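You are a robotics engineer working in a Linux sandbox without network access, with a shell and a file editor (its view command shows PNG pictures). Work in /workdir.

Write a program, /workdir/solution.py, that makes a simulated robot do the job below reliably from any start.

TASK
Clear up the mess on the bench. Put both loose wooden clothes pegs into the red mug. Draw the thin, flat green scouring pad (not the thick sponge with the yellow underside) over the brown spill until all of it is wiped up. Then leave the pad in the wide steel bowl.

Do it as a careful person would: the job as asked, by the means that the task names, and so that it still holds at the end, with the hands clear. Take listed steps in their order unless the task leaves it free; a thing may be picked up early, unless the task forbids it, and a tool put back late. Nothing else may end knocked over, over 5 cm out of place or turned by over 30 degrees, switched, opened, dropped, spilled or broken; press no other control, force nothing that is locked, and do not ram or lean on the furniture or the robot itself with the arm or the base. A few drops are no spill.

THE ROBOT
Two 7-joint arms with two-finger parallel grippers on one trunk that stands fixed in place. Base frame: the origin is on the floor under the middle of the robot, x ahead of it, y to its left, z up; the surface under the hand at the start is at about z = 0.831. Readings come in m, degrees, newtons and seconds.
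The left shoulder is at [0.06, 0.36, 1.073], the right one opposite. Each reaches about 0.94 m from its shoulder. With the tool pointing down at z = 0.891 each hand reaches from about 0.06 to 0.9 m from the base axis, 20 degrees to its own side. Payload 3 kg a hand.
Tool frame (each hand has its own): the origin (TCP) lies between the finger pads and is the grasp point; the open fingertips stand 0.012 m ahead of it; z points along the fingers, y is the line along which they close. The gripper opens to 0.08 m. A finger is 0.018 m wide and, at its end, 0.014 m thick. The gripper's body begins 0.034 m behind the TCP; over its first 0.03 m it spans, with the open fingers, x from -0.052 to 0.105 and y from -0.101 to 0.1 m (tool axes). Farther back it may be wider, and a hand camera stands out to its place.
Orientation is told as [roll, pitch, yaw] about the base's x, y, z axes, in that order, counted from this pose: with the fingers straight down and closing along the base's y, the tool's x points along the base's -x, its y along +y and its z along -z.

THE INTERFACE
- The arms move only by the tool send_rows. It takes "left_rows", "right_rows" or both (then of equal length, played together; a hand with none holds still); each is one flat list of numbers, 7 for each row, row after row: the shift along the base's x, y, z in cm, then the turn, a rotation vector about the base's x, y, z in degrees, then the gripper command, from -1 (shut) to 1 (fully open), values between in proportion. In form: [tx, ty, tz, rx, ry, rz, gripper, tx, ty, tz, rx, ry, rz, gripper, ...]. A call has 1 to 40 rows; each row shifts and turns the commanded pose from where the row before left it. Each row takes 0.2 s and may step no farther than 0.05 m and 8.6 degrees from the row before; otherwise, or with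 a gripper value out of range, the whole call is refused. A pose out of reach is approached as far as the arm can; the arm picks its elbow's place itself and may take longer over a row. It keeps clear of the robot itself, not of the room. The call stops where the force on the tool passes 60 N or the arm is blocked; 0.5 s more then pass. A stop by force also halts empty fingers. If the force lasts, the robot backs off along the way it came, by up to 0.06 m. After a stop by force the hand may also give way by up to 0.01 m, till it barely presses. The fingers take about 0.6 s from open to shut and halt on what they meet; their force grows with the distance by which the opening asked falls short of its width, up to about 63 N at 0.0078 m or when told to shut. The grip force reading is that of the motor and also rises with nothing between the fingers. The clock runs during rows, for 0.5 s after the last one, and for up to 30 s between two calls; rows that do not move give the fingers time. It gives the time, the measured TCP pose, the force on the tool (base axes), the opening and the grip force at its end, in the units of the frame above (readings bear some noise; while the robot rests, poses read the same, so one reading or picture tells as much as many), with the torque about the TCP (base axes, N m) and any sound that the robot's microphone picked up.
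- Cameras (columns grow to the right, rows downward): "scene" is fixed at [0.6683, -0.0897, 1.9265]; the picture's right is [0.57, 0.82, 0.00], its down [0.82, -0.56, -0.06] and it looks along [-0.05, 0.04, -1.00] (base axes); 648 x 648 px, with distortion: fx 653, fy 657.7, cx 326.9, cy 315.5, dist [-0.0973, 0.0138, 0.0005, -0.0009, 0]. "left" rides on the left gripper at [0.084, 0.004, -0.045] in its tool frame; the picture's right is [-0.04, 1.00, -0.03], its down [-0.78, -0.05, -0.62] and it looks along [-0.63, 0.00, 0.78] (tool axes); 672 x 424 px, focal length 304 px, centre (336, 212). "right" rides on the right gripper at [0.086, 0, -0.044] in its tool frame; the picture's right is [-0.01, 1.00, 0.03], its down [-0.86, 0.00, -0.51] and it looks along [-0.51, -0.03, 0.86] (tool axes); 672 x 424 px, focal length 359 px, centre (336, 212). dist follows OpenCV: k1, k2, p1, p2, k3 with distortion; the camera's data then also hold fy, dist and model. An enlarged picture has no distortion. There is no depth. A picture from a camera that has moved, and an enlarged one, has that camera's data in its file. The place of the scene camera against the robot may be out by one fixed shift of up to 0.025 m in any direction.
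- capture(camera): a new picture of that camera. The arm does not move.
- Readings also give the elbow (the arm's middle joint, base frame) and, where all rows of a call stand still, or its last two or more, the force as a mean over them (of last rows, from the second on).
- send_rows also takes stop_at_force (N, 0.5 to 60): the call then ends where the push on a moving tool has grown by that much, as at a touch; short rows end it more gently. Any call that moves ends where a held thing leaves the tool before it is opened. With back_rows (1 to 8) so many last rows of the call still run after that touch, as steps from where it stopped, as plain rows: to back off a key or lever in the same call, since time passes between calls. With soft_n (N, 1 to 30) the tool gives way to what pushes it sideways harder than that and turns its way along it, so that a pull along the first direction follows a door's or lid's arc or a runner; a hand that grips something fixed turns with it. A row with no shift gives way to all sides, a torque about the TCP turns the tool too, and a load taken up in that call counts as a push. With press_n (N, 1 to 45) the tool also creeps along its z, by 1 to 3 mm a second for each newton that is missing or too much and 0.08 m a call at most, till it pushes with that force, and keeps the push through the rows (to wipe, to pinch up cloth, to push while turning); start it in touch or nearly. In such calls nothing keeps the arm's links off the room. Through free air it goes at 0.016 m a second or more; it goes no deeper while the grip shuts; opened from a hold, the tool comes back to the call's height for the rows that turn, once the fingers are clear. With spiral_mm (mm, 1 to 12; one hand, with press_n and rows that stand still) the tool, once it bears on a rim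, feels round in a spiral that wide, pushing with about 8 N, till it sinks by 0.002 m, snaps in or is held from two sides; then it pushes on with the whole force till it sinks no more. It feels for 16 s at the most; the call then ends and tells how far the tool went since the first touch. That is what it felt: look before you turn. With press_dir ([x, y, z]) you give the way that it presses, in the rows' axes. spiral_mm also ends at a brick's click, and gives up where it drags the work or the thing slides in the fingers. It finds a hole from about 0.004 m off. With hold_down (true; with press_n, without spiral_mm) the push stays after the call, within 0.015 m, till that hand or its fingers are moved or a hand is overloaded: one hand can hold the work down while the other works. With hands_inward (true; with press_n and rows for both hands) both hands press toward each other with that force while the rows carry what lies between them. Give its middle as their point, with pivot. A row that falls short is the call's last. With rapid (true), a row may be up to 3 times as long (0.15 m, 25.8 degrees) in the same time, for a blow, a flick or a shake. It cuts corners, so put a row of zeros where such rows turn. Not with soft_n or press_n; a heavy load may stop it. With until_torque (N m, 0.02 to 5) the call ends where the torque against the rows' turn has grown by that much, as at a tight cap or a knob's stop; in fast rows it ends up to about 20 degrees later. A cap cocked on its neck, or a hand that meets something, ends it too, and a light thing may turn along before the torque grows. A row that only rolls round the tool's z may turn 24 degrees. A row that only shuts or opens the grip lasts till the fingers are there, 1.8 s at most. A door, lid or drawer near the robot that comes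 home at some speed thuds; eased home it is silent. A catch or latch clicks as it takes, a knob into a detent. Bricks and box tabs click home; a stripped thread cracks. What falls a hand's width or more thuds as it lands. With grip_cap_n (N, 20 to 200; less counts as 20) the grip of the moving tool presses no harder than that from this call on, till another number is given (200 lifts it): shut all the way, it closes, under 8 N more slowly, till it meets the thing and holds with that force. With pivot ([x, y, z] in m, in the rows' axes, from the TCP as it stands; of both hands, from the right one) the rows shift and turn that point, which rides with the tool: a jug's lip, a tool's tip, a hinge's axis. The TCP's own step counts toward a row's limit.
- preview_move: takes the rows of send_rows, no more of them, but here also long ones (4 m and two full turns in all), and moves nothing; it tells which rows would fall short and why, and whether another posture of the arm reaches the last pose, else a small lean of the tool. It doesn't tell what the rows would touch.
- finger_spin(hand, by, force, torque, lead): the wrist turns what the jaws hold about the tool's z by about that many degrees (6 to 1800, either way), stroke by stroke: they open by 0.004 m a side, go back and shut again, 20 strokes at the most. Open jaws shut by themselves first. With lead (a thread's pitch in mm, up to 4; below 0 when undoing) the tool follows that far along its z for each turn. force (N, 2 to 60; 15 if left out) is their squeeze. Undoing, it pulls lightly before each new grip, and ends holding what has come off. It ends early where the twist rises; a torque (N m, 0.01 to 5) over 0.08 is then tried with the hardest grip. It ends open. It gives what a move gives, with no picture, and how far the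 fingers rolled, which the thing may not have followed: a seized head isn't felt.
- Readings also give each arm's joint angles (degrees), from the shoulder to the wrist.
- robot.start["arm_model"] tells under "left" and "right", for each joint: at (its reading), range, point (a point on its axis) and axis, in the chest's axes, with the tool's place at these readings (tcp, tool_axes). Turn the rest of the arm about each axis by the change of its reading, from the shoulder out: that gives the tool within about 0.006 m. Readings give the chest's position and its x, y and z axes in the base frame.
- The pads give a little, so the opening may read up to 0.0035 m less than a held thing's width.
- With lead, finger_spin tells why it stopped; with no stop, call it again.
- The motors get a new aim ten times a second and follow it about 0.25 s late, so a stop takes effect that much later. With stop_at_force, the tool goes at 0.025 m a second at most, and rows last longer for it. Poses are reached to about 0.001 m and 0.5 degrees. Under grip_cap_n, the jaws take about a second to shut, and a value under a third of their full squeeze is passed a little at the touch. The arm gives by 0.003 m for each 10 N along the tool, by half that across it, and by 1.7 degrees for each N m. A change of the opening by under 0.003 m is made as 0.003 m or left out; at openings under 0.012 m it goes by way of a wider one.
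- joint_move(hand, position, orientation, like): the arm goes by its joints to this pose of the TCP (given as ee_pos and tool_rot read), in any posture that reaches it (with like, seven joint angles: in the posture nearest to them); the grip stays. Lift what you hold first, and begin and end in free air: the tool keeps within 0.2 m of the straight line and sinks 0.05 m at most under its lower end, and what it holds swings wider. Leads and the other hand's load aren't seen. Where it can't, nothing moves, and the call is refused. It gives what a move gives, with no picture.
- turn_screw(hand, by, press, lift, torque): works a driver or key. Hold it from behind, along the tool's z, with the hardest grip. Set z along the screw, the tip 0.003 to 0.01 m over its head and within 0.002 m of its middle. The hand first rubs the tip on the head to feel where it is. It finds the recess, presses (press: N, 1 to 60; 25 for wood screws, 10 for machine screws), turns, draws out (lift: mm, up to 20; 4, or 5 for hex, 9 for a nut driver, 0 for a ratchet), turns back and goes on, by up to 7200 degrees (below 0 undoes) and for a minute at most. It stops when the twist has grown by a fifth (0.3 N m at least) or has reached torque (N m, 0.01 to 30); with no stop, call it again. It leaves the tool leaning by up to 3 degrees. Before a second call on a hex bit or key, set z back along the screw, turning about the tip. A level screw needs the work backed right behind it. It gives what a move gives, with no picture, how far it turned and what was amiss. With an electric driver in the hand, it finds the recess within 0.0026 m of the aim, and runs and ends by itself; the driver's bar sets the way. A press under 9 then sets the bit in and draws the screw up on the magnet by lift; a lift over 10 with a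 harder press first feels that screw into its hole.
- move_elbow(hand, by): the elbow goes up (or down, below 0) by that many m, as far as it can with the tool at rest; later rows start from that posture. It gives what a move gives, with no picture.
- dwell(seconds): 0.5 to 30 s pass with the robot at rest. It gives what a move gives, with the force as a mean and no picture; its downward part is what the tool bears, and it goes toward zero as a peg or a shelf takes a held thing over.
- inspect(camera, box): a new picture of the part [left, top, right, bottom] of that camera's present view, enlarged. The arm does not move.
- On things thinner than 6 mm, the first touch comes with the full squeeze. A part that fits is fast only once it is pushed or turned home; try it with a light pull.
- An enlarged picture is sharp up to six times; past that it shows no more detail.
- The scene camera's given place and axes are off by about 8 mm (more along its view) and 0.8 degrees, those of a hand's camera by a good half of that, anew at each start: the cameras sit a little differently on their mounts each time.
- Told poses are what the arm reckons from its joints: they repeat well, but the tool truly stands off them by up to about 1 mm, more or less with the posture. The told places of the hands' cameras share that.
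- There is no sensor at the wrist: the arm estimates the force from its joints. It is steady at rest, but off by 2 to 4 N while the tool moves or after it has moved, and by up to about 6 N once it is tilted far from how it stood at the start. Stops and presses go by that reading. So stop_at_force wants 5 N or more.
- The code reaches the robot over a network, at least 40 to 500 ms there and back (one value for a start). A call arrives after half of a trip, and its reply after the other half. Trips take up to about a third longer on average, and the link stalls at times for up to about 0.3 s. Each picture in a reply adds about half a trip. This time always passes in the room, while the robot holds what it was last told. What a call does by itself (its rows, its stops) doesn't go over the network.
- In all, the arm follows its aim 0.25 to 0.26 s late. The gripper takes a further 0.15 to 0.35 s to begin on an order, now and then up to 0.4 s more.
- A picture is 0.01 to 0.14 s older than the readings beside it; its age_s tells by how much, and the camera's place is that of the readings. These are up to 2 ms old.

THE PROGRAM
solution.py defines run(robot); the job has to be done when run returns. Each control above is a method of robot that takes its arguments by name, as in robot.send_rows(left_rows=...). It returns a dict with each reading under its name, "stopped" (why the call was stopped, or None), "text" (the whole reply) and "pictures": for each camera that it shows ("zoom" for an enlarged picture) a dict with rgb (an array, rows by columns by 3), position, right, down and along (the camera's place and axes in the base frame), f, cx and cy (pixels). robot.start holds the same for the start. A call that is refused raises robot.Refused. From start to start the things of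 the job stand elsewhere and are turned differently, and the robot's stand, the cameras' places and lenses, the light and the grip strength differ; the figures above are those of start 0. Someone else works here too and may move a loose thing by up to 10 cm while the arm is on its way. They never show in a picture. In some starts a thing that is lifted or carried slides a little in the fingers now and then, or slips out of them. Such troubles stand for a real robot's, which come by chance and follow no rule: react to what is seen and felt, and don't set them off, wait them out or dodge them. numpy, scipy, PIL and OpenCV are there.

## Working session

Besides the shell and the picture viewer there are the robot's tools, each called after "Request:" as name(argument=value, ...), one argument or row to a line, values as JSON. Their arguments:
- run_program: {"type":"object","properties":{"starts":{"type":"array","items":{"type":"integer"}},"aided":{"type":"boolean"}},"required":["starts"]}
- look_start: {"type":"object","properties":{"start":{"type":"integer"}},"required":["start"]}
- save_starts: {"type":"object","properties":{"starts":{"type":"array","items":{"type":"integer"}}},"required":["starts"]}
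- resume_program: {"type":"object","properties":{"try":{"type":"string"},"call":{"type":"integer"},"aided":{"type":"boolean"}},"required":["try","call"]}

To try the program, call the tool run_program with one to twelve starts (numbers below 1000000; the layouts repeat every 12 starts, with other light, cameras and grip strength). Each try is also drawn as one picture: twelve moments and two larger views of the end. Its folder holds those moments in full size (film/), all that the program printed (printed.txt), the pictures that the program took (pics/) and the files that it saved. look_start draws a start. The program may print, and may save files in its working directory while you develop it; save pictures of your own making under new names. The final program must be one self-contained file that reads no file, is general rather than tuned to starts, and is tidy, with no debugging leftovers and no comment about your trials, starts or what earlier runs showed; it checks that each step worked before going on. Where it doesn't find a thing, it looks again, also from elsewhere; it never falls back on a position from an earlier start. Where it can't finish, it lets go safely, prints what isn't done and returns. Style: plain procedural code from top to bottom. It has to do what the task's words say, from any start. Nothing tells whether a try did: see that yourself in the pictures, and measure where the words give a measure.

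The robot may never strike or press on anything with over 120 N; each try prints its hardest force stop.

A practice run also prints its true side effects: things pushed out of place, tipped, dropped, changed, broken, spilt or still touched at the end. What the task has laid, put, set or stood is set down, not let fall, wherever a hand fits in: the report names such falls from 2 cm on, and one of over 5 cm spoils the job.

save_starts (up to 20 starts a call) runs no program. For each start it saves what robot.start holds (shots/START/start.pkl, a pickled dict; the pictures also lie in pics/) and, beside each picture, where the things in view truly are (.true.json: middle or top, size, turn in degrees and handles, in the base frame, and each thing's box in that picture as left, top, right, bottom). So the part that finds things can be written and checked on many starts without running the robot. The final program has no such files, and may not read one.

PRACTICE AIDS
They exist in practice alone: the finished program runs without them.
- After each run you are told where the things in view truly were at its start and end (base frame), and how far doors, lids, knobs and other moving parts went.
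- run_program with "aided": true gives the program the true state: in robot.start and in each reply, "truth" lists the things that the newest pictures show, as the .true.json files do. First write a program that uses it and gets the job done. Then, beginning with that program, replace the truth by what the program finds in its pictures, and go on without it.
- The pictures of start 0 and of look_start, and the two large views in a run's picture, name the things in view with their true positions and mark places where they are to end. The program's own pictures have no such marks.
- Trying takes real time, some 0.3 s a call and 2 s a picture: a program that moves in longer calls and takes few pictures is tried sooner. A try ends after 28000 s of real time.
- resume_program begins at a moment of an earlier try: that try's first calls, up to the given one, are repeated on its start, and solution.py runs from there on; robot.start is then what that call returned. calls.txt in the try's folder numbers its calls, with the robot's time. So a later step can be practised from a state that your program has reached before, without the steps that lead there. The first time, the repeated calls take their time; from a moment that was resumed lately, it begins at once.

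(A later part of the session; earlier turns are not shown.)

```bash
cd /workdir && ls && ls runs | tail -15 && ls runs/030_start96010 && cat runs/030_start96010/printed.txt && tail -60 runs/030_start96010/calls.txt | cut -c1-260
```

```text
pics
runs
shots
solution.py
src
start0
w
028_start4810
028_start4811
029_start4809
030_start96000
030_start96001
030_start96002
030_start96003
030_start96004
030_start96005
030_start96006
030_start96007
030_start96008
030_start96009
030_start96010
030_start96011
calls.txt
film
film.png
pics
printed.txt
solution.py
Not done: the pad is not in the bowl
54 114.8 s capture
55 115.8 s capture
56 120.7 s send_rows
57 121.0 s capture
58 125.6 s send_rows
59 125.9 s capture
60 126.9 s capture
61 134.6 s send_rows
62 134.9 s capture
63 137.6 s send_rows
64 138.8 s send_rows
65 144.2 s send_rows
66 147.0 s send_rows
67 147.3 s capture
68 148.6 s send_rows
69 157.4 s send_rows
70 160.2 s send_rows
71 166.7 s send_rows
72 167.0 s capture
73 171.0 s send_rows
74 171.2 s capture
75 172.1 s capture
76 176.5 s send_rows
77 176.7 s capture
78 178.8 s send_rows
79 179.9 s send_rows
80 185.3 s send_rows
81 188.0 s send_rows
82 188.2 s capture
83 189.8 s send_rows
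84 195.2 s send_rows
85 196.6 s send_rows
86 200.7 s send_rows
87 205.1 s send_rows
88 205.4 s capture
89 206.3 s capture
90 210.3 s send_rows
91 210.6 s capture
92 214.6 s send_rows
93 217.2 s send_rows
94 217.4 s capture
95 220.8 s send_rows
96 226.7 s send_rows
97 227.0 s capture
98 234.3 s send_rows
99 240.6 s send_rows
100 240.8 s capture
101 247.4 s send_rows
102 249.8 s send_rows
103 250.1 s capture
104 253.1 s send_rows
105 255.4 s send_rows
106 255.7 s capture
107 258.9 s send_rows
108 261.4 s send_rows
109 261.6 s capture
110 264.6 s send_rows
111 266.9 s send_rows
112 267.2 s capture
113 270.2 s send_rows
```

```bash
cd /workdir && cat src/f_job.py
```

```text
# ---------------------------------------------------------------- handling things

def failed(job, plan):
    """Note that a plan didn't work, so that the next one differs."""
    job.failures.append(plan)
    return False


def found_again(job, plan):
    """Whether the thing was found where a plan has failed before, so that it can't have been moved away then."""
    return any(distance(failure.place, plan.place) < 0.015 for failure in job.failures)


def set_fingers_down(job, plan, beyond=0.01):
    """Go down as planned. Tells whether the fingers came to the height expected."""
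    job.opening[plan.hand] = plan.opening
    above = lower(job, plan.hand, plan.poses[0], beyond)
    return abs(above) < (0.006 if found_again(job, plan) else 0.004) or failed(job, plan)


def set_fingers_on_pad(job, plan):
    """Go down on the pad. Tells whether it lies there still; in the hand's shade that may not show at first."""
    if not set_fingers_down(job, plan):
        return False
    return found_again(job, plan) or pad_is_at(take_view(job, plan.hand), job.bench, plan.place) or failed(job, plan)


def drag_pad(job, plan):
    """Press the fingertips on the pad and draw it along its route."""
    set_grip(job, plan.hand, plan.opening, rows=2, **pressing(job, DRAG_FORCE))
    follow(job, plan.hand, raised(plan.poses[1:], pose_of(job, plan.hand)[2]), 0.015, **pressing(job, DRAG_FORCE))


def slide(job, plan):
    """Slide a peg, or a vessel by its wall, slowly along its route."""
    rise_from_touch = {"shift": 0.002, "press": -0.0015}
    if plan.kind in (MUG.name, BOWL.name):
        job.homes.setdefault(plan.kind, getattr(job, plan.kind))
    if set_fingers_down(job, plan, beyond=0.01 if plan.kind in rise_from_touch else 0):
        set_grip(job, plan.hand, 0.0, grip_cap_n=GRIP_FORCE)
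        z = pose_of(job, plan.hand)[2] + rise_from_touch.get(plan.kind, 0)
        if follow(job, plan.hand, raised(plan.poses, z), 0.005, stop_at_force=20):
            failed(job, plan)
        set_grip(job, plan.hand, min(plan.opening, 0.046))


def holds_peg(job, hand):
    return job.opening[hand] == 0 and 0.004 < job.reading[hand + "_width"] < 0.024


def grip_peg(job, plan):
    if not set_fingers_down(job, plan):
        return False
    set_grip(job, plan.hand, 0.0, grip_cap_n=GRIP_FORCE)
    if holds_peg(job, plan.hand):
        return True
    set_grip(job, plan.hand, plan.opening)
    return failed(job, plan)


def lay_peg_down(job, plan):
    """Lay the held peg where either hand can take it afresh."""
    gaps = obstacles(job)
    spot = np.array([*roomy_spot(job, gaps, PEG_SIZE[0] / 2), 0])
    holds = [(0, 0, turn, plan.poses[0, 4], 0.04, 0) for turn in range(0, 360, 15)]
    down = best_plan(job, "lay", gaps, [[spot]], holds, 0,
                     hand_costs=[0 if hand == plan.hand else np.inf for hand in HANDS])
    lower(job, plan.hand, (down or plan).poses[0], beyond=0.01)
    set_grip(job, plan.hand, 0.04)


def shed_peg(job, hand, pose):
    """Let the peg go inside the mug and feel that it is gone. One that clings to a finger is tipped off on the rim."""
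    rim = job.bench + MUG.height
    set_grip(job, hand, 0.028)
    set_grip(job, hand, 0.0)
    for shift in (0.028, -0.028, 0.034, -0.034):
        if holds_peg(job, hand):
            aside = pose + (*shift * direction(pose[5]), 0, 0, 0, 0)
            follow(job, hand, raised([pose, aside], rim + 0.025), 0.02)
            set_grip(job, hand, 0.024)
            follow(job, hand, [raised(aside, rim - 0.012), pose], 0.005, stop_at_force=6)
            set_grip(job, hand, 0.0)


def release_in_mug(job, plan):
    """Lower the held peg into the mug as far as the hand goes, and let go. Tells whether that was done."""
    hand, earlier = plan.hand, None
    overhang = to_place(plan.poses[0, [0, 1, 5]], plan.place)[0]
    for _ in range(3):
        if not look_into(job, hand, MUG, 0.01) or not holds_peg(job, hand) or not reaches(job, hand, MUG):
            break
        found_twice, earlier = earlier is not None and distance(earlier, job.mug) < 0.01, job.mug
        pose = upright_pose(job, hand, job.mug, MUG.height - 0.028, pose_of(job, hand)[5])
        pose[:2] -= 0.7 * overhang * direction(pose[5])
        inside = lower(job, hand, pose) < 0.012 and holds_peg(job, hand)
        if inside and (found_twice or mug_is_at(take_view(job, hand), job.bench, job.mug)):
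            shed_peg(job, hand, pose)
            return True
    return False


def holds_pad(job, hand):
    return job.opening[hand] == 0 and job.reading[hand + "_width"] > 0.0012


def pinch_pad(job, plan):
    """Pinch the pad up into a fold. Tells whether it hangs in the fingers."""
    hand = plan.hand
    set_grip(job, hand, FULL_OPENING, rows=3, grip_cap_n=200, **pressing(job, PINCH_FORCE))
    set_grip(job, hand, 0.0, rows=4, **pressing(job, PINCH_FORCE))
    follow(job, hand, raised(plan.poses[0], job.bench + PAD_HANG + 0.007), 0.02)
    if holds_pad(job, hand):
        return True
    let_pad_unfold(job, hand)
    return failed(job, plan)


def let_pad_unfold(job, hand):
    job.opening[hand] = FULL_OPENING
    send(job, hand, np.zeros((8, 6)), np.linspace(0.012, FULL_OPENING, 8))


def release_in_bowl(job, plan):
    """Lay the held pad into the bowl, deeper if it clings to the fingers. Tells whether it is seen to lie there."""
    hand = plan.hand
    for height in PAD_HANG - 0.01 * np.arange(4):
        view = look_into(job, hand, BOWL, 0.06)
        if view and not holds_pad(job, hand) and not green_between_fingers(view, pose_of(job, hand)):
            return green_in_bowl(view, job.bench, job.bowl) > 0.6 * PAD_SIZE[0] * PAD_SIZE[1]
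        spot = job.bowl if view else plan.place
        if lower(job, hand, upright_pose(job, hand, spot, height, pose_of(job, hand)[5])) < 0.02:
            let_pad_unfold(job, hand)
    return False


def let_go(job):
    """Set down whatever a hand still holds."""
    for hand in HANDS:
        if holds_peg(job, hand) or holds_pad(job, hand):
            follow(job, hand, raised(pose_of(job, hand), job.bench + FINGERTIP), 0.005, stop_at_force=9)
            set_grip(job, hand, 0.05)


def rest_of_spill(job, stain):
    """Look closely at where the spill was. Gives the cells that aren't seen to be clean."""
    tones, seen = top_view(look_closely(job, GRID[stain].mean(0)), job.bench)
    brown = without_specks(is_brown(tones, 0.1) & seen & (gap_map(stain) < 0.025), 0.00002)
    return brown | without_specks(stain & (is_green(tones) | ~seen), 0.0001)


# ---------------------------------------------------------------- the steps of the job

def touch_bench(job):
    """Find the bench's height by touching a free spot."""
    for _ in range(3):
        if not survey(job):
            break
        gaps = obstacles(job)
        spot = np.array([*roomy_spot(job, gaps, 0.03), 0])
        plan = best_plan(job, "touch", gaps, [[spot]], [(0, 0, turn, 0, 0.02, 0) for turn in range(0, 360, 30)], 0)
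        if plan:
            job.opening[plan.hand] = plan.opening
            above = lower(job, plan.hand, plan.poses[0], beyond=0.04)
            if job.reading["stopped"] and above < 0.03:
                job.bench += above
                return True
            failed(job, plan)
    return False


def put_back(job, vessel):
    """Slide a vessel that was moved aside back to where it stood."""
    home = job.homes.get(vessel.name)
    for _ in range(3):
        if home is None or not survey(job) or distance(home, getattr(job, vessel.name)) < 0.025:
            return
        plan = come_over(job, plan_way_home, vessel)
        if plan:
            slide(job, plan)


def seek_peg(job, missing):
    """A plan for the next peg, or None. One that is missing is sought from all sides, and then in the spill."""
    for lookouts in (1, len(LOOKOUTS)) if missing else (1,):
        if not survey(job, ["pegs"] if missing else [], lookouts):
            break
        plan = come_over(job, plan_for_pegs)
        if plan is None:
            for peg in job.pegs:
                note_things(job, look_closely(job, peg))
            plan = come_over(job, plan_for_pegs)
        if plan:
            return plan
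    if missing and survey(job, ["spill"]):
        job.pegs = find_pegs_in_spill(look_closely(job, GRID[job.spill].mean(0)), job.bench, job.spill)
        return plan_for_pegs(job)
    return None


def clear_pegs(job):
    """Put the pegs into the mug. Tells whether they are all there."""
    in_mug, wood = 0, 0.0
    for _ in range(16):
        plan = seek_peg(job, missing=in_mug < PEG_COUNT)
        if plan is None:
            break
        if plan.kind != "lift":
            slide(job, plan)
        elif grip_peg(job, plan):
            direct = reaches(job, plan.hand, MUG)
            released = direct and release_in_mug(job, plan)
            if holds_peg(job, plan.hand):
                lay_peg_down(job, plan)
            elif direct:
                view = look_into(job, plan.hand, MUG, -0.008)
                before, wood = wood, wood_in_mug(view, job.bench, job.mug) if view else wood
                in_mug += wood > 0.0004 + (0 if released else before)
    return in_mug >= PEG_COUNT and not job.pegs


def reach_pad(job, plan_use):
    """Make way as needed and set the fingers on the pad for a use. Gives its plan, or None."""
    for _ in range(8):
        if not survey(job, ["pad"]):
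            break
        plan = come_over(job, plan_for_pad, plan_use)
        if plan and plan.kind in (MUG.name, BOWL.name):
            slide(job, plan)
        elif plan and set_fingers_on_pad(job, plan):
            if plan.kind != "drag":
                return plan
            drag_pad(job, plan)
    return None


def wipe_spill(job):
    """Draw the pad over the spill until no brown is left. Tells whether it is gone."""
    if not survey(job, ["spill"]):
        return False
    note_things(job, look_closely(job, GRID[job.spill].mean(0)))
    stain = job.spill
    for _ in range(5):
        plan = job.spill.any() and reach_pad(job, plan_wipe)
        if not plan:
            break
        drag_pad(job, plan)
        job.spill = rest_of_spill(job, stain)
    return not job.spill.any()


def stow_pad(job):
    """Leave the pad in the bowl. Tells whether it lies there."""
    for _ in range(6):
        plan = reach_pad(job, plan_pad_lift)
        if not plan:
            break
        if pinch_pad(job, plan) and release_in_bowl(job, plan):
            return True
    return False


def run(robot):
    job = new_job(robot)
    open_steps = {"the pegs are not both in the mug": clear_pegs,
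                  "the spill is not wiped up": wipe_spill,
                  "the pad is not in the bowl": stow_pad}
    try:
        if touch_bench(job):
            for lack, step in list(open_steps.items()):
                if step(job):
                    del open_steps[lack]
                put_back(job, MUG)
                put_back(job, BOWL)
    except robot.Refused as refusal:
        print("The robot refused a move:", refusal)
    let_go(job)
    withdraw(job)
    print("Not done: " + "; ".join(open_steps) if open_steps else "Done.")
```

```bash
cd /workdir && cat src/a_head.py src/c_move.py src/d_look.py
```

```text
"""Put the pegs into the mug, wipe up the spill with the pad, leave the pad in the bowl.

Lengths are in metres, angles in degrees, all in the base frame. A pose of a hand is
[x, y, z, roll, pitch, yaw]; the place of a flat thing is [x, y, heading of its long side].
"""
from itertools import product
from types import SimpleNamespace

import cv2
import numpy as np
from scipy import ndimage
from scipy.spatial.transform import Rotation

# The things, by their rough sizes.
PEG_COUNT = 2
PEG_SIZE = np.array([0.072, 0.018, 0.010])
PAD_SIZE = np.array([0.146, 0.096, 0.008])
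MUG = SimpleNamespace(name="mug", height=0.118, radius=0.0575, wall=0.054, foot=0.042, handle=0.105)
BOWL = SimpleNamespace(name="bowl", height=0.093, radius=0.131, wall=0.121, foot=0.09, handle=0.0)
CLUTTER_HEIGHT = 0.04
TOLD_BENCH_HEIGHT = 0.831  # serves only until the bench has been touched

# The robot.
HANDS = ("left", "right")
TOOL_DOWN = np.diag([-1.0, 1.0, -1.0])
FULL_OPENING = 0.08
FINGERTIP = 0.012
WRIST_BACK, WRIST_SIDE, ARM_LENGTH = 0.207, 0.088, 0.719
TWIST_LIMIT = 148
TRAVEL_HEIGHT = 0.18
# Balls (x, y, z in the tool frame, radius) that fill the shut fingers, and the body, camera and wrist.
FINGER_BALLS = np.array([(0, side * y, z, radius) for side in (-1, 1)
                         for y, z, radius in ((0.007, 0.001, 0.011), (0.012, -0.022, 0.015))])
HAND_BALLS = np.array(
    [(x, y, z, 0.012) for x in (-0.02, 0.02) for y in np.linspace(-0.091, 0.091, 9) for z in (-0.046, -0.09)]
    + [(x, y, z, 0.012) for x in (-0.043, 0.05, 0.075, 0.1) for y in (-0.013, 0.013) for z in (-0.046, -0.075)]
    + [(0, 0, z, 0.06) for z in (-0.16, -0.21, -0.25)])

# How the work is done.
LOOKOUTS = np.array([  # poses of the left hand, z counted from the bench; the right hand's are their mirror
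    (0.43, 0.30, 0.47, 0, -4, 0), (0.56, 0.08, 0.40, 0, 0, 0), (0.76, 0.26, 0.35, 0, 4, -170),
    (0.54, 0.48, 0.40, 0, 0, -20), (0.36, 0.14, 0.34, 0, 0, 0)])
GRIP_FORCE, DRAG_FORCE, PINCH_FORCE = 20, 8, 17
WIPE_OPENING, WIPE_OVERLAP = 0.04, 0.02
PAD_HANG = 0.061  # from the TCP down to the ends of the pinched pad

# Top view of the bench: rows run along x, columns along y.
CELL = 0.002
CORNER = np.array([0.36, -0.64])
GRID = np.stack(np.meshgrid(np.arange(380), np.arange(640), indexing="ij"), -1) * CELL + CORNER
NOWHERE = np.zeros(GRID.shape[:2], bool)


# ---------------------------------------------------------------- geometry

def direction(heading):
    heading = np.radians(heading)
    return np.stack([np.cos(heading), np.sin(heading)], -1)


def heading_of(vector):
    return np.degrees(np.arctan2(vector[..., 1], vector[..., 0]))


def wrapped(angle, period=360):
    return (angle + period / 2) % period - period / 2


def distance(a, b):
    return np.linalg.norm(a[..., :2] - b[..., :2], axis=-1)


def from_place(place, local):
    """Base x, y of points that are given along and across a place."""
    return (place[..., :2] + local[..., :1] * direction(place[..., 2])
            + local[..., 1:2] * direction(place[..., 2] + 90))


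def to_place(place, points):
    """Points, told along and across a place."""
    return (points[..., :2] - place[:2]) @ direction(place[2] + np.array([0, 90])).T


def at_height(points, z):
    return np.concatenate([points[..., :2], np.full_like(points[..., :1], z)], -1)


def circle(centre, radius, z):
    return at_height(centre[:2] + radius * direction(np.arange(0, 360, 10)), z)


def cell_of(points):
    index = np.rint((points[..., :2] - CORNER) / CELL).astype(int)
    return index[..., 0].clip(0, GRID.shape[0] - 1), index[..., 1].clip(0, GRID.shape[1] - 1)


def outline_of(size):
    """Points spread over a rectangle of this size."""
    return np.array(list(product(np.linspace(-0.5, 0.5, 7), np.linspace(-0.5, 0.5, 5)))) * size[:2]


def footprint(place, size, margin=0.0):
    return (np.abs(to_place(place, GRID)) < size[:2] / 2 + margin).all(-1)


def reshaped(mask, operation, radius):
    """A mask of the top view after an OpenCV morphological operation with a disc."""
    width = 2 * round(radius / CELL) + 1
    disc = cv2.getStructuringElement(cv2.MORPH_ELLIPSE, (width, width))
    return cv2.morphologyEx(mask.astype(np.uint8), operation, disc) > 0


def patches(mask, least_area):
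    labels, _ = ndimage.label(mask)
    areas = np.bincount(labels.ravel()) * CELL ** 2
    return [labels == i for i in np.flatnonzero(areas >= least_area) if i]


def without_specks(mask, least_area):
    return np.any([np.zeros_like(mask), *patches(mask, least_area)], 0)


def area(mask):
    return mask.sum() * CELL ** 2


def gap_map(mask):
    """Distance of each cell from a mask, negative inside it."""
    outside, inside = (cv2.distanceTransform(m.astype(np.uint8), cv2.DIST_L2, 5) for m in (~mask, mask))
    return np.minimum(outside - inside, 500) * CELL


def hull_mask(shape, pixels):
    mask = np.zeros(shape[:2], np.uint8)
    cv2.fillConvexPoly(mask, cv2.convexHull(np.rint(pixels.clip(-9999, 9999)).astype(np.int32)), 1)
    return mask > 0


def tool_axes(poses):
    """Matrices whose columns are the tool's x, y and z."""
    turns = Rotation.from_euler("xyz", poses[..., 3:].reshape(-1, 3), degrees=True)
    return turns.as_matrix().reshape(*poses.shape[:-1], 3, 3) @ TOOL_DOWN


def raised(poses, z):
    poses = np.array(poses, float)
    poses[..., 2] = z
    return poses


def in_steps(poses, step):
    """A path through the poses, in steps no longer than this and turns to match."""
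    path = [poses[0]]
    for start, end in zip(poses, poses[1:]):
        length = max(np.linalg.norm(end[:3] - start[:3]), np.linalg.norm(end[3:] - start[3:]) / 200)
        path.extend(np.linspace(start, end, max(1, int(np.ceil(length / step - 1e-6))) + 1)[1:])


# ---------------------------------------------------------------- moving the arms

def new_job(robot):
    """What the program knows: the arms' build, the newest readings and the things found so far."""
    job = SimpleNamespace(robot=robot, reading=robot.start, shoulder={}, twist_middle={}, opening={},
                          force_bias=0.0, bench=TOLD_BENCH_HEIGHT, top=NOWHERE, clear=NOWHERE, span=np.inf,
                          mug=None, bowl=None, pad=None, spill=NOWHERE, pegs=[], homes={}, failures=[])
    for hand in HANDS:
        model = robot.start["arm_model"][hand]
        job.shoulder[hand] = np.dot(model["point"][1], robot.start["chest axes"]) + robot.start["chest position"]
        job.twist_middle[hand] = -np.mean(model["range"][6]) * np.dot(model["axis"][6], model["tool_axes"][2])
        job.opening[hand] = FULL_OPENING
    return job


def outward(job, hand, points):
    return heading_of(points[..., :2] - job.shoulder[hand][:2])


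def twist_of(job, hand, poses):
    """How far the last joint stands from the middle of its range."""
    return poses[..., 5] - outward(job, hand, poses) - job.twist_middle[hand]


def wrist_of(job, hand, poses):
    """Where the forearm ends, and how much of the arm's length is then to spare."""
    along = tool_axes(poses)[..., 2]
    back = poses[..., :3] - WRIST_BACK * along
    side = np.cross(np.cross(along, job.shoulder[hand] - back), along)
    wrist = back + WRIST_SIDE * side / np.linalg.norm(side, axis=-1, keepdims=True)
    return wrist, ARM_LENGTH - np.linalg.norm(wrist - job.shoulder[hand], axis=-1)


def within_reach(job, hand, poses):
    """The poses, drawn toward the shoulder where the arm is too short for them."""
    poses = np.array(poses, float)
    for _ in range(3):
        lacking = np.maximum(0.005 - wrist_of(job, hand, poses)[1], 0)
        poses[..., :2] -= lacking[..., None] * direction(outward(job, hand, poses))
    return poses


def pose_of(job, hand):
    pose = np.array([*job.reading[hand + "_ee_pos"], *job.reading[hand + "_tool_rot"]], float)
    twist = twist_of(job, hand, pose)
    pose[5] += wrapped(twist) - twist
    return pose


def upright_pose(job, hand, point, height, yaw):
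    """The fingers straight down over a point, turned as nearly to this yaw as the wrist easily goes."""
    pose = np.array([point[0], point[1], job.bench + height, 0, 0, yaw])
    twist = twist_of(job, hand, pose)
    pose[5] += np.clip(twist, 15 - TWIST_LIMIT, TWIST_LIMIT - 15) - twist
    return pose


def send(job, hand, steps, openings, **options):
    """Play shifts and turns with these openings. Gives why the hand was stopped, or None."""
    grips = np.broadcast_to(openings, len(steps)) * 2 / FULL_OPENING - 1
    rows = np.column_stack([steps[:, :3] * 100, steps[:, 3:], grips.clip(-1, 1)])
    for first in range(0, len(rows), 40):
        job.reading = job.robot.send_rows(**{hand + "_rows": rows[first:first + 40].ravel().tolist()}, **options)
        if job.reading["stopped"]:
            break
    return job.reading["stopped"]


def follow(job, hand, poses, step=0.04, **options):
    path = in_steps(np.vstack([pose_of(job, hand), poses]), step)
    axes = tool_axes(path)
    turns = Rotation.from_matrix(axes[1:] @ axes[:-1].transpose(0, 2, 1)).as_rotvec(degrees=True)
    return send(job, hand, np.hstack([np.diff(path[:, :3], axis=0), turns]), job.opening[hand], **options)


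def set_grip(job, hand, opening, rows=1, **options):
    job.opening[hand] = opening
    send(job, hand, np.zeros((rows, 6)), opening, **options)


def fly(job, hand, pose):
    """Go to a pose in free air; a hand that is low goes straight up first."""
    here = pose_of(job, hand)
    way = in_steps([here, raised(here, max(here[2], job.bench + TRAVEL_HEIGHT)), pose], 0.035)
    return follow(job, hand, within_reach(job, hand, way[1:]))


def go_to_lookout(job, hand, lookout):
    side = np.sign(job.shoulder[hand][1])
    pose = lookout * (1, side, 1, side, 1, side) + (0, 0, job.bench, 0, 0, 0)
    if np.linalg.norm(pose_of(job, hand)[:3] - pose[:3]) > 0.02:
        fly(job, hand, pose)


def travel(job, hand, pose):
    """Fly to a pose, with the other hand out of the way."""
    other = HANDS[1 - HANDS.index(hand)]
    if pose_of(job, other)[2] < job.bench + 0.42:
        go_to_lookout(job, other, LOOKOUTS[0])
    if distance(pose_of(job, other), pose) < 0.28:
        go_to_lookout(job, other, LOOKOUTS[0] + (-0.07, 0.25, 0, 0, 0, 0))
    return fly(job, hand, pose)


def withdraw(job):
    for hand in sorted(HANDS, key=lambda hand: pose_of(job, hand)[2]):
        go_to_lookout(job, hand, LOOKOUTS[0])


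def lower(job, hand, pose, beyond=0.0):
    """Feel the way down to a pose, or so far beyond it. Gives how far above the pose the hand ends."""
    stopped = (travel(job, hand, raised(pose, job.bench + TRAVEL_HEIGHT))
               or follow(job, hand, within_reach(job, hand, raised(pose, job.bench + MUG.height + 0.035)), 0.02)
               or follow(job, hand, raised(pose, pose[2] + 0.02), 0.005, stop_at_force=9))
    if not stopped:
        job.force_bias = float(np.clip(job.reading[hand + "_contact_force"][2], -4, 4))
        follow(job, hand, raised(pose, pose[2] - beyond), 0.003, stop_at_force=6)
    return pose_of(job, hand)[2] - pose[2]


def pressing(job, force):
    return dict(press_n=force + job.force_bias, press_dir=[0, 0, -1])


# ---------------------------------------------------------------- looking round

def take_view(job, hand):
    picture = job.robot.capture(camera=hand)["pictures"][hand]
    return make_view(picture, pose_of(job, hand), job.reading[hand + "_width"])


def note_vessels(job, view):
    """Take the places of mug and bowl from a view. Gives those that it shows."""
    found = []
    middle, score = find_mug(view, job.bench)
    if score > 0.45:
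        stayed = job.mug is not None and distance(job.mug, middle) < 0.02
        job.mug = np.array([*middle, job.mug[2] if stayed else find_handle(view, middle, job.bench)])
        found.append(MUG)
    middle, score = find_bowl(view, job.bench)
    if score > 0.52:
        job.bowl = np.array([*middle, 0])
        found.append(BOWL)
    return found


def note_things(job, view):
    """Bring what is known of the bench up to date; a nearer view overrules a farther one."""
    note_vessels(job, view)
    hidden = shade = NOWHERE
    for vessel, place in ((MUG, job.mug), (BOWL, job.bowl)):
        if place is not None:
            hidden = hidden | hidden_by(view, job.bench, vessel, place)
            shade = shade | (distance(GRID, place) < vessel.radius + 0.03)
    tones, seen = top_view(view, job.bench)
    span = np.linalg.norm(at_height(GRID, job.bench) - view["position"], axis=-1)
    span[~reshaped(seen & ~hidden, cv2.MORPH_ERODE, 0.01)] = np.inf
    nearer = span < np.maximum(job.span, 0.33)
    job.span = np.minimum(job.span, span)

    bare = find_bare_bench(view, job.bench) & ~hidden
    for patch in patches(bare, 0.025):
        if np.median(tones[patch, 2]) > -0.35:
            job.top = hull_mask(GRID.shape, np.argwhere(job.top | patch)[:, ::-1])
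    off_bench = gap_map(job.top)
    hidden = hidden | (off_bench > 0.05)

    pad, score = find_pad(view, job.bench, hidden)
    if score > 0.82:
        bare = bare | footprint(pad, PAD_SIZE, 0.012)
        if job.pad is None or nearer[cell_of(pad)]:
            job.pad = pad
    elif job.pad is not None and (bare & nearer)[footprint(job.pad, PAD_SIZE)].mean() > 0.3:
        job.pad = None

    spill = find_spill(view, job.bench, hidden | ~job.top)
    if not job.spill.any() or (spill & job.spill).any() and nearer[spill].all():
        job.spill = spill

    pegs = [peg for peg in find_pegs(view, job.bench, hidden | spill) if off_bench[cell_of(peg)] < 0.012
            and distance(peg, job.shoulder[nearest_hand(job, peg)]) < ARM_LENGTH + WRIST_BACK + 0.05]
    kept = [old for old in job.pegs if not nearer[footprint(old, PEG_SIZE)].all()
            and not any(is_same_peg(old, peg) and nearer[cell_of(peg)] for peg in pegs)]
    job.pegs = kept + [peg for peg in pegs if not any(is_same_peg(old, peg) for old in kept)]
    job.clear = np.any([job.clear, bare, shade, reshaped(spill, cv2.MORPH_DILATE, 0.01),
                        *(footprint(peg, PEG_SIZE, 0.012) for peg in pegs)], 0)


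def is_same_peg(a, b):
    return distance(a, b) < 0.04 and abs(wrapped(a[2] - b[2], 180)) < 20


def nearest_hand(job, point):
    return min(HANDS, key=lambda hand: distance(point, job.shoulder[hand]))


def survey(job, wanted=(), least=1):
    """Look the bench over afresh, from one lookout after another, until all that is wanted is found."""
    job.mug, job.bowl, job.pad, job.pegs, job.clear, job.span = None, None, None, [], NOWHERE, np.inf
    withdraw(job)
    for count, lookout in enumerate(LOOKOUTS, 1):
        for hand in HANDS:
            go_to_lookout(job, hand, lookout)
            note_things(job, take_view(job, hand))
            go_to_lookout(job, hand, LOOKOUTS[0])
        if count >= least and all(np.any(getattr(job, name)) for name in ("mug", "bowl", *wanted)):
            return True
    return False


def look_along(job, hand, pose, height=TRAVEL_HEIGHT, setback=0.04):
    """A view of where a pose points, from this high up its line and set back toward the camera's side."""
    axes = tool_axes(pose)
    viewpoint = pose.copy()
    viewpoint[:3] += axes[:, 2] * (job.bench + height - pose[2]) / axes[2, 2] + axes[:, 0] * setback
    travel(job, hand, raised(viewpoint, job.bench + height))
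    return take_view(job, hand)


def look_closely(job, point):
    hand = nearest_hand(job, point)
    pose = upright_pose(job, hand, point, 0, outward(job, hand, point))
    pose[4] = -5
    return look_along(job, hand, pose, 0.22, 0.05)


def come_over(job, planner, *details):
    """Plan, look closely at the spot and plan again, until the thing is where the hand is."""
    plan = planner(job, *details)
    for _ in range(3):
        if plan is None:
            break
        spot = np.array([*plan.place[:2], *plan.poses[0, 2:]])
        note_things(job, look_along(job, plan.hand, spot, max(TRAVEL_HEIGHT, spot[2] - job.bench + 0.13)))
        earlier, plan = plan, planner(job, *details)
        if plan and plan.hand == earlier.hand and distance(plan.place, earlier.place) < 0.03:
            break
    return plan


def look_into(job, hand, vessel, setback):
    """Bring the hand over a vessel and make sure of where that stands. Gives the view, or None."""
    for rise in (0, 0.1):
        pose = upright_pose(job, hand, getattr(job, vessel.name), 0, pose_of(job, hand)[5])
        view = look_along(job, hand, pose, vessel.height + 0.07 + 0.7 * vessel.radius + rise, setback + rise)
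        if vessel in note_vessels(job, view):
            return view
    return None
```

```bash
cd /workdir && cat src/b_see.py
```

```text
# ---------------------------------------------------------------- finding things in a picture

def pixels_of(view, points):
    ray = points - view["position"]
    depth = np.maximum(ray @ view["along"], 1e-3)
    return np.stack([view["cx"] + view["f"] * (ray @ view["right"]) / depth,
                     view["cy"] + view["f"] * (ray @ view["down"]) / depth], -1)


def tones_of(rgb):
    """Log red/green, log green/blue and log brightness, each counted from the grey bench."""
    level = np.log(cv2.GaussianBlur(rgb.astype(np.float32), (0, 0), 0.8) + 6)
    tones = np.dstack([level[..., 0] - level[..., 1], level[..., 1] - level[..., 2], level.mean(-1)])
    lit = tones[tones[..., 2] > min(np.log(60), np.median(tones[..., 2]))]
    counts, reds, greens = np.histogram2d(lit[:, 0], lit[:, 1], 60, [(-0.3, 0.3)] * 2)
    i, j = np.unravel_index(ndimage.gaussian_filter(counts, 1).argmax(), counts.shape)
    off_peak = np.hypot(lit[:, 0] - reds[i] - 0.005, lit[:, 1] - greens[j] - 0.005)
    return tones - np.median(lit[off_peak < off_peak.min() + 0.04], 0)


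def make_view(picture, pose, opening):
    """A hand's picture with its tones and the pixels that the fingers leave free."""
    view = dict(picture, tones=tones_of(picture["rgb"]))
    view["free"] = np.ones(picture["rgb"].shape[:2], np.uint8)
    outline = [(-0.003, 0.016), (0.018, 0.016), (0.04, -0.03), (-0.003, -0.03)]
    for side in (-1, 1):
        finger = np.array([(x, side * (opening / 2 + y), z) for x in (-0.014, 0.014) for y, z in outline])
        view["free"][hull_mask(view["free"].shape, pixels_of(view, pose[:3] + finger @ tool_axes(pose).T))] = 0
    return view


def top_view(view, z):
    """The three tones as they lie on the level z, and the cells that are seen steeply enough."""
    pixels = pixels_of(view, at_height(GRID, z)).astype(np.float32)
    tones = cv2.remap(view["tones"], pixels, None, cv2.INTER_LINEAR, borderMode=cv2.BORDER_REPLICATE)
    steep = distance(GRID, view["position"]) < 1.7 * (view["position"][2] - z)
    seen = steep & (cv2.remap(view["free"], pixels, None, cv2.INTER_NEAREST) > 0)
    return tones, np.pad(seen[4:-4, 4:-4], 4)


def is_red(tones, least=0.4):
    return (tones[..., 0] > least) & (tones[..., 1] < 0.6 * tones[..., 0])


def is_green(tones, least=0.2):
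    green, yellow = -tones[..., 0], tones[..., 1]
    return (green + yellow > least) & (yellow > 0.25 * green) & (green > 0.4 * yellow)


def is_brown(tones, least=0.15):
    """Dark parts need more colour, since the shade below the bench is brownish too."""
    red, yellow, light = np.moveaxis(tones, -1, 0)
    coloured = red + yellow > least + 0.4 * np.maximum(-0.2 - light, 0)
    return coloured & (yellow > 0.25 * red) & (red > 0.27 * yellow) & (light > -0.9)


def body_of(vessel, place, bench, margin=0.0):
    return np.vstack([circle(place, vessel.radius + margin, bench + vessel.height),
                      circle(place, vessel.foot + margin, bench)])


def hidden_by(view, bench, vessel, place):
    """The cells of the bench that a vessel hides from the camera."""
    ray = body_of(vessel, place, bench) - view["position"]
    spots = view["position"] + ray * (bench - view["position"][2]) / np.minimum(ray[:, 2:], -1e-3)
    return hull_mask(GRID.shape, ((spots[:, :2] - CORNER) / CELL)[:, ::-1])


def find_rim(shade, seen, radius, contrast):
    """For each cell, the share of a circle round it, of about this radius, that runs along an edge."""
    along_x, along_y = np.gradient(cv2.GaussianBlur(shade, (0, 0), 1.0))
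    strength = np.hypot(along_x, along_y) + 1e-6
    weight = np.minimum(strength / contrast, 1) * reshaped(seen, cv2.MORPH_ERODE, 0.006) / strength ** 2
    edges = ((along_x ** 2 - along_y ** 2) * weight, 2 * along_x * along_y * weight)
    reach = int(1.1 * radius / CELL) + 3
    x, y = np.mgrid[-reach:reach + 1, -reach:reach + 1]
    twice = 2 * np.arctan2(y, x)
    scores = []
    for size in np.arange(0.93, 1.075, CELL / radius) * radius / CELL:
        ring = np.exp(-(np.hypot(x, y) - size) ** 2 / 2)
        ring /= ring.sum()
        scores.append(cv2.filter2D(edges[0], -1, ring * np.cos(twice), borderType=cv2.BORDER_CONSTANT)
                      + cv2.filter2D(edges[1], -1, ring * np.sin(twice), borderType=cv2.BORDER_CONSTANT))
    return np.max(scores, 0)


def find_mug(view, bench):
    """The middle of the mug's mouth, and a score."""
    tones, seen = top_view(view, bench + MUG.height)
    width = int(1.5 * MUG.radius / CELL)
    red_share = cv2.blur((is_red(tones) & seen).astype(np.float32), (width, width))
    score = find_rim(np.minimum(tones[..., 0], 0.7), seen, MUG.radius, 0.15) * (red_share > 0.3)
    return GRID.reshape(-1, 2)[score.argmax()], score.max()


def find_bowl(view, bench):
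    """The middle of the bowl's rim, and a score."""
    tones, seen = top_view(view, bench + 0.92 * BOWL.height)
    score = find_rim(tones[..., 2], seen, BOWL.radius, 0.05)
    return GRID.reshape(-1, 2)[score.argmax()], score.max()


def find_handle(view, mug, bench):
    """The heading of the mug's handle: that in which its bow best falls on red."""
    bow = np.array([(0.7, 0.85), (0.85, 0.82), (0.93, 0.72), (0.93, 0.55), (0.85, 0.4), (0.7, 0.3)])
    headings = np.arange(0, 360, 4)
    points = at_height(mug[:2] + direction(headings)[:, None] * bow[:, :1] * MUG.handle, bench)
    points[..., 2] += bow[:, 1] * MUG.height
    red = cv2.dilate(is_red(view["tones"]).astype(np.float32), np.ones((7, 7)))
    red[hull_mask(red.shape, pixels_of(view, body_of(MUG, mug, bench, 0.006)))] = 0.7
    score = cv2.remap(red, pixels_of(view, points).astype(np.float32), None, cv2.INTER_LINEAR, borderValue=0.7).sum(1)
    return headings[ndimage.gaussian_filter1d(score, 1.5, mode="wrap").argmax()]


def find_pad(view, bench, hidden):
    """The place of the green rectangle that is nearest to the pad in size, and a score."""
    tones, seen = top_view(view, bench + PAD_SIZE[2] / 2)
    seen &= ~hidden
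    green = reshaped(is_green(tones) & seen, cv2.MORPH_OPEN, 0.004)
    best = (None, 0.0)
    for patch in patches(green, 0.5 * PAD_SIZE[0] * PAD_SIZE[1]):
        middle, sides, heading = cv2.minAreaRect((GRID[patch] * 1000).astype(np.float32))
        place = np.array([*np.divide(middle, 1000), wrapped(heading + 90 * (sides[0] < sides[1]), 180)])
        ideal = footprint(place, PAD_SIZE, 0.002)
        patch = ndimage.binary_fill_holes(patch)
        score = ((ideal & patch).sum() + 0.4 * (ideal & ~seen).sum()) / (ideal | patch).sum()
        if score > best[1]:
            best = (place, score)
    return best


def find_spill(view, bench, hidden):
    """The cells of the largest roundish patch of even brown."""
    tones, seen = top_view(view, bench)
    brown = is_brown(tones) & seen & ~hidden
    best = np.zeros_like(brown)
    for patch in patches(reshaped(brown, cv2.MORPH_OPEN, 0.022), 0.002):
        even = np.abs(tones - np.median(tones[patch], 0)).max(-1) < 0.1
        narrow, wide = np.sqrt(np.linalg.eigvalsh(np.cov(GRID[patch].T)))
        if even[patch].mean() > 0.6 and wide < 1.7 * narrow and area(best) < area(patch & even) < 0.03:
            core = reshaped(even & brown & reshaped(patch, cv2.MORPH_DILATE, 0.02), cv2.MORPH_OPEN, 0.004)
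            best = reshaped(core, cv2.MORPH_DILATE, 0.004) & brown
    return best


def find_bars(mask):
    """Places of the bars in a mask that have a peg's size."""
    offsets = np.stack(np.mgrid[-28:29, -28:29], -1) * CELL
    headings = np.arange(0, 180, 10)
    templates = []
    for heading in headings:
        local = np.abs(to_place(np.array([0, 0, heading]), offsets))
        bar = (local < (0.031, 0.005)).all(-1)
        sides = (local < (0.031, 0.024)).all(-1) & (local[..., 1] > 0.017)
        ends = (local < (0.054, 0.008)).all(-1) & (local[..., 0] > 0.045)
        templates.append(bar / bar.sum() - 0.7 * sides / sides.sum() - 0.5 * ends / ends.sum())
    bars = []
    for patch in patches(mask, 0.0005):
        window = ndimage.find_objects(patch.astype(int))[0]
        part, cells = patch[window].astype(np.float32), GRID[window]
        for _ in range(PEG_COUNT):
            scores = np.array([cv2.filter2D(part, -1, t, borderType=cv2.BORDER_CONSTANT) for t in templates])
            k, i, j = np.unravel_index(scores.argmax(), scores.shape)
            if scores.max() < 0.6:
                break
            place = np.array([*cells[i, j], headings[k]])
            for _ in range(3):
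                own = (np.abs(to_place(place, cells)) < (0.044, 0.014)).all(-1) & (part > 0)
                place[2] = wrapped(heading_of(np.linalg.eigh(np.cov(cells[own].T))[1][:, 1]), 180)
                place[:2] = from_place(place, np.percentile(to_place(place, cells[own]), (2, 98), 0).mean(0))
            bars.append(place)
            part[own] = 0
    return bars


def find_pegs(view, bench, hidden):
    """Places of the bars that are wholly in view, lie alone on free ground and are of pale wood with dark gaps."""
    tones, seen = top_view(view, bench + 0.7 * PEG_SIZE[2])
    shown = seen & ~hidden
    wood = is_brown(tones) & shown
    ground = shown & (is_green(tones) | (np.hypot(tones[..., 0], tones[..., 1]) < 0.1) & (tones[..., 2] > -0.6))
    pegs = []
    for place in find_bars(reshaped(wood, cv2.MORPH_CLOSE, 0.004)):
        beyond = (np.abs(to_place(place, GRID)) - PEG_SIZE[:2] / 2).max(-1)
        beside, around = (beyond > 0.005) & (beyond < 0.011), (beyond > 0.012) & (beyond < 0.03)
        in_view = shown[beyond < 0.002].mean() > 0.85 and seen[beside].mean() > 0.8
        if not in_view or wood[beside].mean() > 0.17 or ground[around].mean() < 0.25:
            continue
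        own = tones[(beyond < 0.006) & wood]
        red, yellow, _ = np.median(own, 0)
        pale = np.percentile(own[:, 2], 85) > np.median(tones[around & ground, 2]) - 0.12
        if 0.09 < red < 0.28 and 0.235 < red + yellow < 0.6 and pale and own[:, 2].std() > 0.07:
            pegs.append(place)
    return pegs


def find_pegs_in_spill(view, bench, spill):
    """Places of the bars that stand out from the even brown of the spill, its glints aside."""
    tones, seen = top_view(view, bench + 0.7 * PEG_SIZE[2])
    brown = reshaped(is_brown(tones) & seen, cv2.MORPH_CLOSE, 0.004) & (gap_map(spill) < PEG_SIZE[0] + 0.02)
    pool = reshaped(brown, cv2.MORPH_OPEN, 0.014)
    liquid = np.median(tones[spill], 0)
    glints = ~is_brown(tones, 0.6 * liquid[:2].sum()) & (tones[..., 2] > liquid[2] - 0.1)
    odd = (np.abs(tones - liquid).max(-1) > 0.06) & ~reshaped(glints, cv2.MORPH_DILATE, 0.002)
    bars = find_bars(reshaped(brown & (odd | ~pool), cv2.MORPH_CLOSE, 0.004))
    return [bar for bar in bars
            if spill[footprint(bar, PEG_SIZE, 0.015)].any() and odd[footprint(bar, PEG_SIZE) & brown].mean() > 0.8]


def find_bare_bench(view, bench):
    """The cells that show nothing but bench."""
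    tones, seen = top_view(view, bench)
    smooth = cv2.GaussianBlur(tones, (0, 0), 1.2)
    edge = np.hypot(*np.gradient(cv2.medianBlur(smooth[..., 2].copy(), 5))) > 0.04
    marked = (edge | (np.hypot(smooth[..., 0], smooth[..., 1]) > 0.055)) & seen
    covered = without_specks(reshaped(marked, cv2.MORPH_CLOSE, 0.002), 0.0005)
    plain = reshaped(seen & ~covered & (smooth[..., 2] > -0.8), cv2.MORPH_OPEN, 0.006)
    return without_specks(plain, 0.008) | (plain & (np.abs(smooth[..., 2]) < 0.2))


def wood_in_mug(view, bench, mug):
    """The area of the mug's floor that is yellower than the rest."""
    tones, seen = top_view(view, bench + PEG_SIZE[2])
    floor, yellow = distance(GRID, mug) < MUG.foot, tones[..., 1] - 0.3 * tones[..., 0]
    return area(without_specks(floor & seen & (yellow > np.percentile(yellow[floor], 40) + 0.12), 0.0001))


def green_in_bowl(view, bench, bowl):
    """The area of green that shows inside the bowl."""
    tones, seen = top_view(view, bench + BOWL.height / 2)
    return area(is_green(tones) & seen & (distance(GRID, bowl) < BOWL.wall))


def outline_fit(view, coloured, inner, outer):
    """From 0 to 1, how well a colour fills the outline of the inner points and keeps within that of the outer."""
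    inner, outer = (hull_mask(coloured.shape, pixels_of(view, points)) for points in (inner, outer))
    free = view["free"] > 0
    return (inner & coloured)[free].sum() / max((inner | coloured & ~outer)[free].sum(), 1)


def mug_is_at(view, bench, mug):
    bodies = [body_of(MUG, mug, bench, margin) for margin in (-0.01, 0.01)]
    return outline_fit(view, is_red(view["tones"], 0.15), *bodies) > 0.42


def pad_is_at(view, bench, pad):
    sheets = [at_height(from_place(pad, outline_of(PAD_SIZE + more)), bench + PAD_SIZE[2]) for more in (-0.024, 0.024)]
    return outline_fit(view, is_green(view["tones"]), *sheets) > 0.58


def green_between_fingers(view, pose):
    """Whether the pad hangs in the hand."""
    spots = np.array([(x, y, 0.02) for x in (0, 0.015, 0.03) for y in (-0.008, 0, 0.008)])
    pixels = pixels_of(view, pose[:3] + spots @ tool_axes(pose).T).astype(np.float32)
    return is_green(cv2.remap(view["tones"], pixels[None], None, cv2.INTER_LINEAR)).mean() > 0.4
```

```bash
cd /workdir && cat w/t16.py w/views.py w/mont.py; python w/t16.py 030_start96010 0.831; ls runs/030_start96010/pics | grep png | tail -30; ls runs/030_start96010/film
```

```text
import sys; sys.path.insert(0,'w')
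from views import *
for d,b in zip(sys.argv[1::2],sys.argv[2::2]):
  job=fake_job(v0.load(0)[0],float(b)); print('==',d)
  for f,h,pose,v in views('runs/'+d):
    n=int(f.split('/')[-1][:3]); top=pose[2]>1.27
    if top and h=='left': job.mug, job.bowl, job.pad, job.pegs, job.clear, job.span = None, None, None, [], NOWHERE, np.inf
    if top: note_things(job,v)
    r=lambda p:None if p is None else ','.join(f'{x*100:.0f}' for x in p[:2])
    if top and h=='right': print(f'\n{n} m{r(job.mug)} b{r(job.bowl)} p{r(job.pad)}',[r(p) for p in job.pegs],end=' ')
    elif not top: print(f'{n}{h[0]}({r(pose)},{pose[2]*100:.0f})',end=' ')
# views of a run without log: the pose is worked out from the camera's place
import sys; sys.path.insert(0,'w')
from t5 import *
from shots import picture
def views(d,opening=0.03):
    ref={}
    for f in sorted(glob.glob(d+'/pics/*.png')):
        h=f[:-4].split('_')[-1]
        if h=='scene': continue
        p=picture(f); R=np.array([p['right'],p['down'],p['along']]).T
        if h not in ref: ref[h]=TOOL_DOWN.T@R; continue
        A=R@ref[h].T; pose=np.r_[p['position']-A@[0.085,0.002,-0.045],Rotation.from_matrix(A@TOOL_DOWN.T).as_euler('xyz',degrees=True)]
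        yield f,h,pose,make_view(p,pose,opening)
if __name__=='__main__':
    job=fake_job(v0.load(0)[0],float(sys.argv[2]))
    for f,h,pose,v in views(sys.argv[1]):
        note_things(job,v); print(f[-13:-4].strip('/'),pose[[0,1,2]].round(2),f'sp {area(job.spill)*1e4:.0f}',end=' | ')
import sys,cv2,numpy as np
out,cols,W=sys.argv[1],int(sys.argv[2]),int(sys.argv[3]); fs=sys.argv[4:]
ims=[]
for f in fs:
    im=cv2.imread(f); s=W/im.shape[1]; im=cv2.resize(im,None,fx=s,fy=s,interpolation=cv2.INTER_AREA if s<1 else cv2.INTER_CUBIC)
    im=cv2.resize(im,(W,im.shape[0]))
    cv2.putText(im,'/'.join(f.split('/')[1::2])[-30:] if f.count('/')>2 else f[-24:],(3,12),0,0.4,(0,255,255),1); ims.append(im)
rows=[]
for i in range(0,len(ims),cols):
    r=ims[i:i+cols]; H=max(a.shape[0] for a in r)
    r=[np.pad(a,((0,H-a.shape[0]),(0,0),(0,0))) for a in r]+[np.zeros((H,W,3),np.uint8)]*(cols-len(r))
    rows.append(np.hstack(r))
cv2.imwrite(out,np.vstack(rows))
== 030_start96010

4 m61,27 b71,-29 p64,-5 ['64,16', '75,13'] 
15 m62,27 b71,-29 p64,-5 ['64,15', '75,13'] 18l(74,9,101) 27l(61,25,106) 33l(62,26,92) 38l(62,28,106) 
42 m62,27 b71,-29 p64,-5 ['64,15'] 45l(61,9,101) 55l(61,25,106) 61l(62,26,92) 66l(62,28,106) 
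70 m62,27 b71,-29 p64,-5 [] 
72 m62,27 b71,-29 p64,-5 [] 75l(76,4,105) 
78 m62,27 b71,-29 p64,-5 [] 81l(63,-5,101) 87l(62,-5,86) 94l(75,4,105) 
97 m62,27 b71,-29 p59,-0 [] 100r(59,-5,102) 106r(60,0,86) 
114 m62,27 b71,-29 pNone [] 116l(56,8,123) 120r(55,-9,124) 124l(76,26,118) 128r(77,-26,119) 131l(54,48,123) 135r(53,-49,124) 138l(36,14,117) 141r(35,-14,118) 041_left.png
042_right.png
045_left.png
055_left.png
061_left.png
066_left.png
069_left.png
070_right.png
071_left.png
072_right.png
075_left.png
077_left.png
078_right.png
081_left.png
087_left.png
094_left.png
096_left.png
097_right.png
100_right.png
106_right.png
113_left.png
114_right.png
116_left.png
120_right.png
124_left.png
128_right.png
131_left.png
135_right.png
138_left.png
141_right.png
00_0s.png
01_18s.png
02_43s.png
03_57s.png
04_76s.png
05_96s.png
06_113s.png
07_144s.png
08_176s.png
09_201s.png
10_241s.png
11_270s.png
```

```bash
cd /workdir && d=runs/030_start96010; python w/mont.py w/m.png 2 672 $d/pics/100_right.png $d/pics/106_right.png $d/pics/113_left.png $d/pics/114_right.png $d/pics/120_right.png $d/film/09_201s.png
```

```text
(no output)
```

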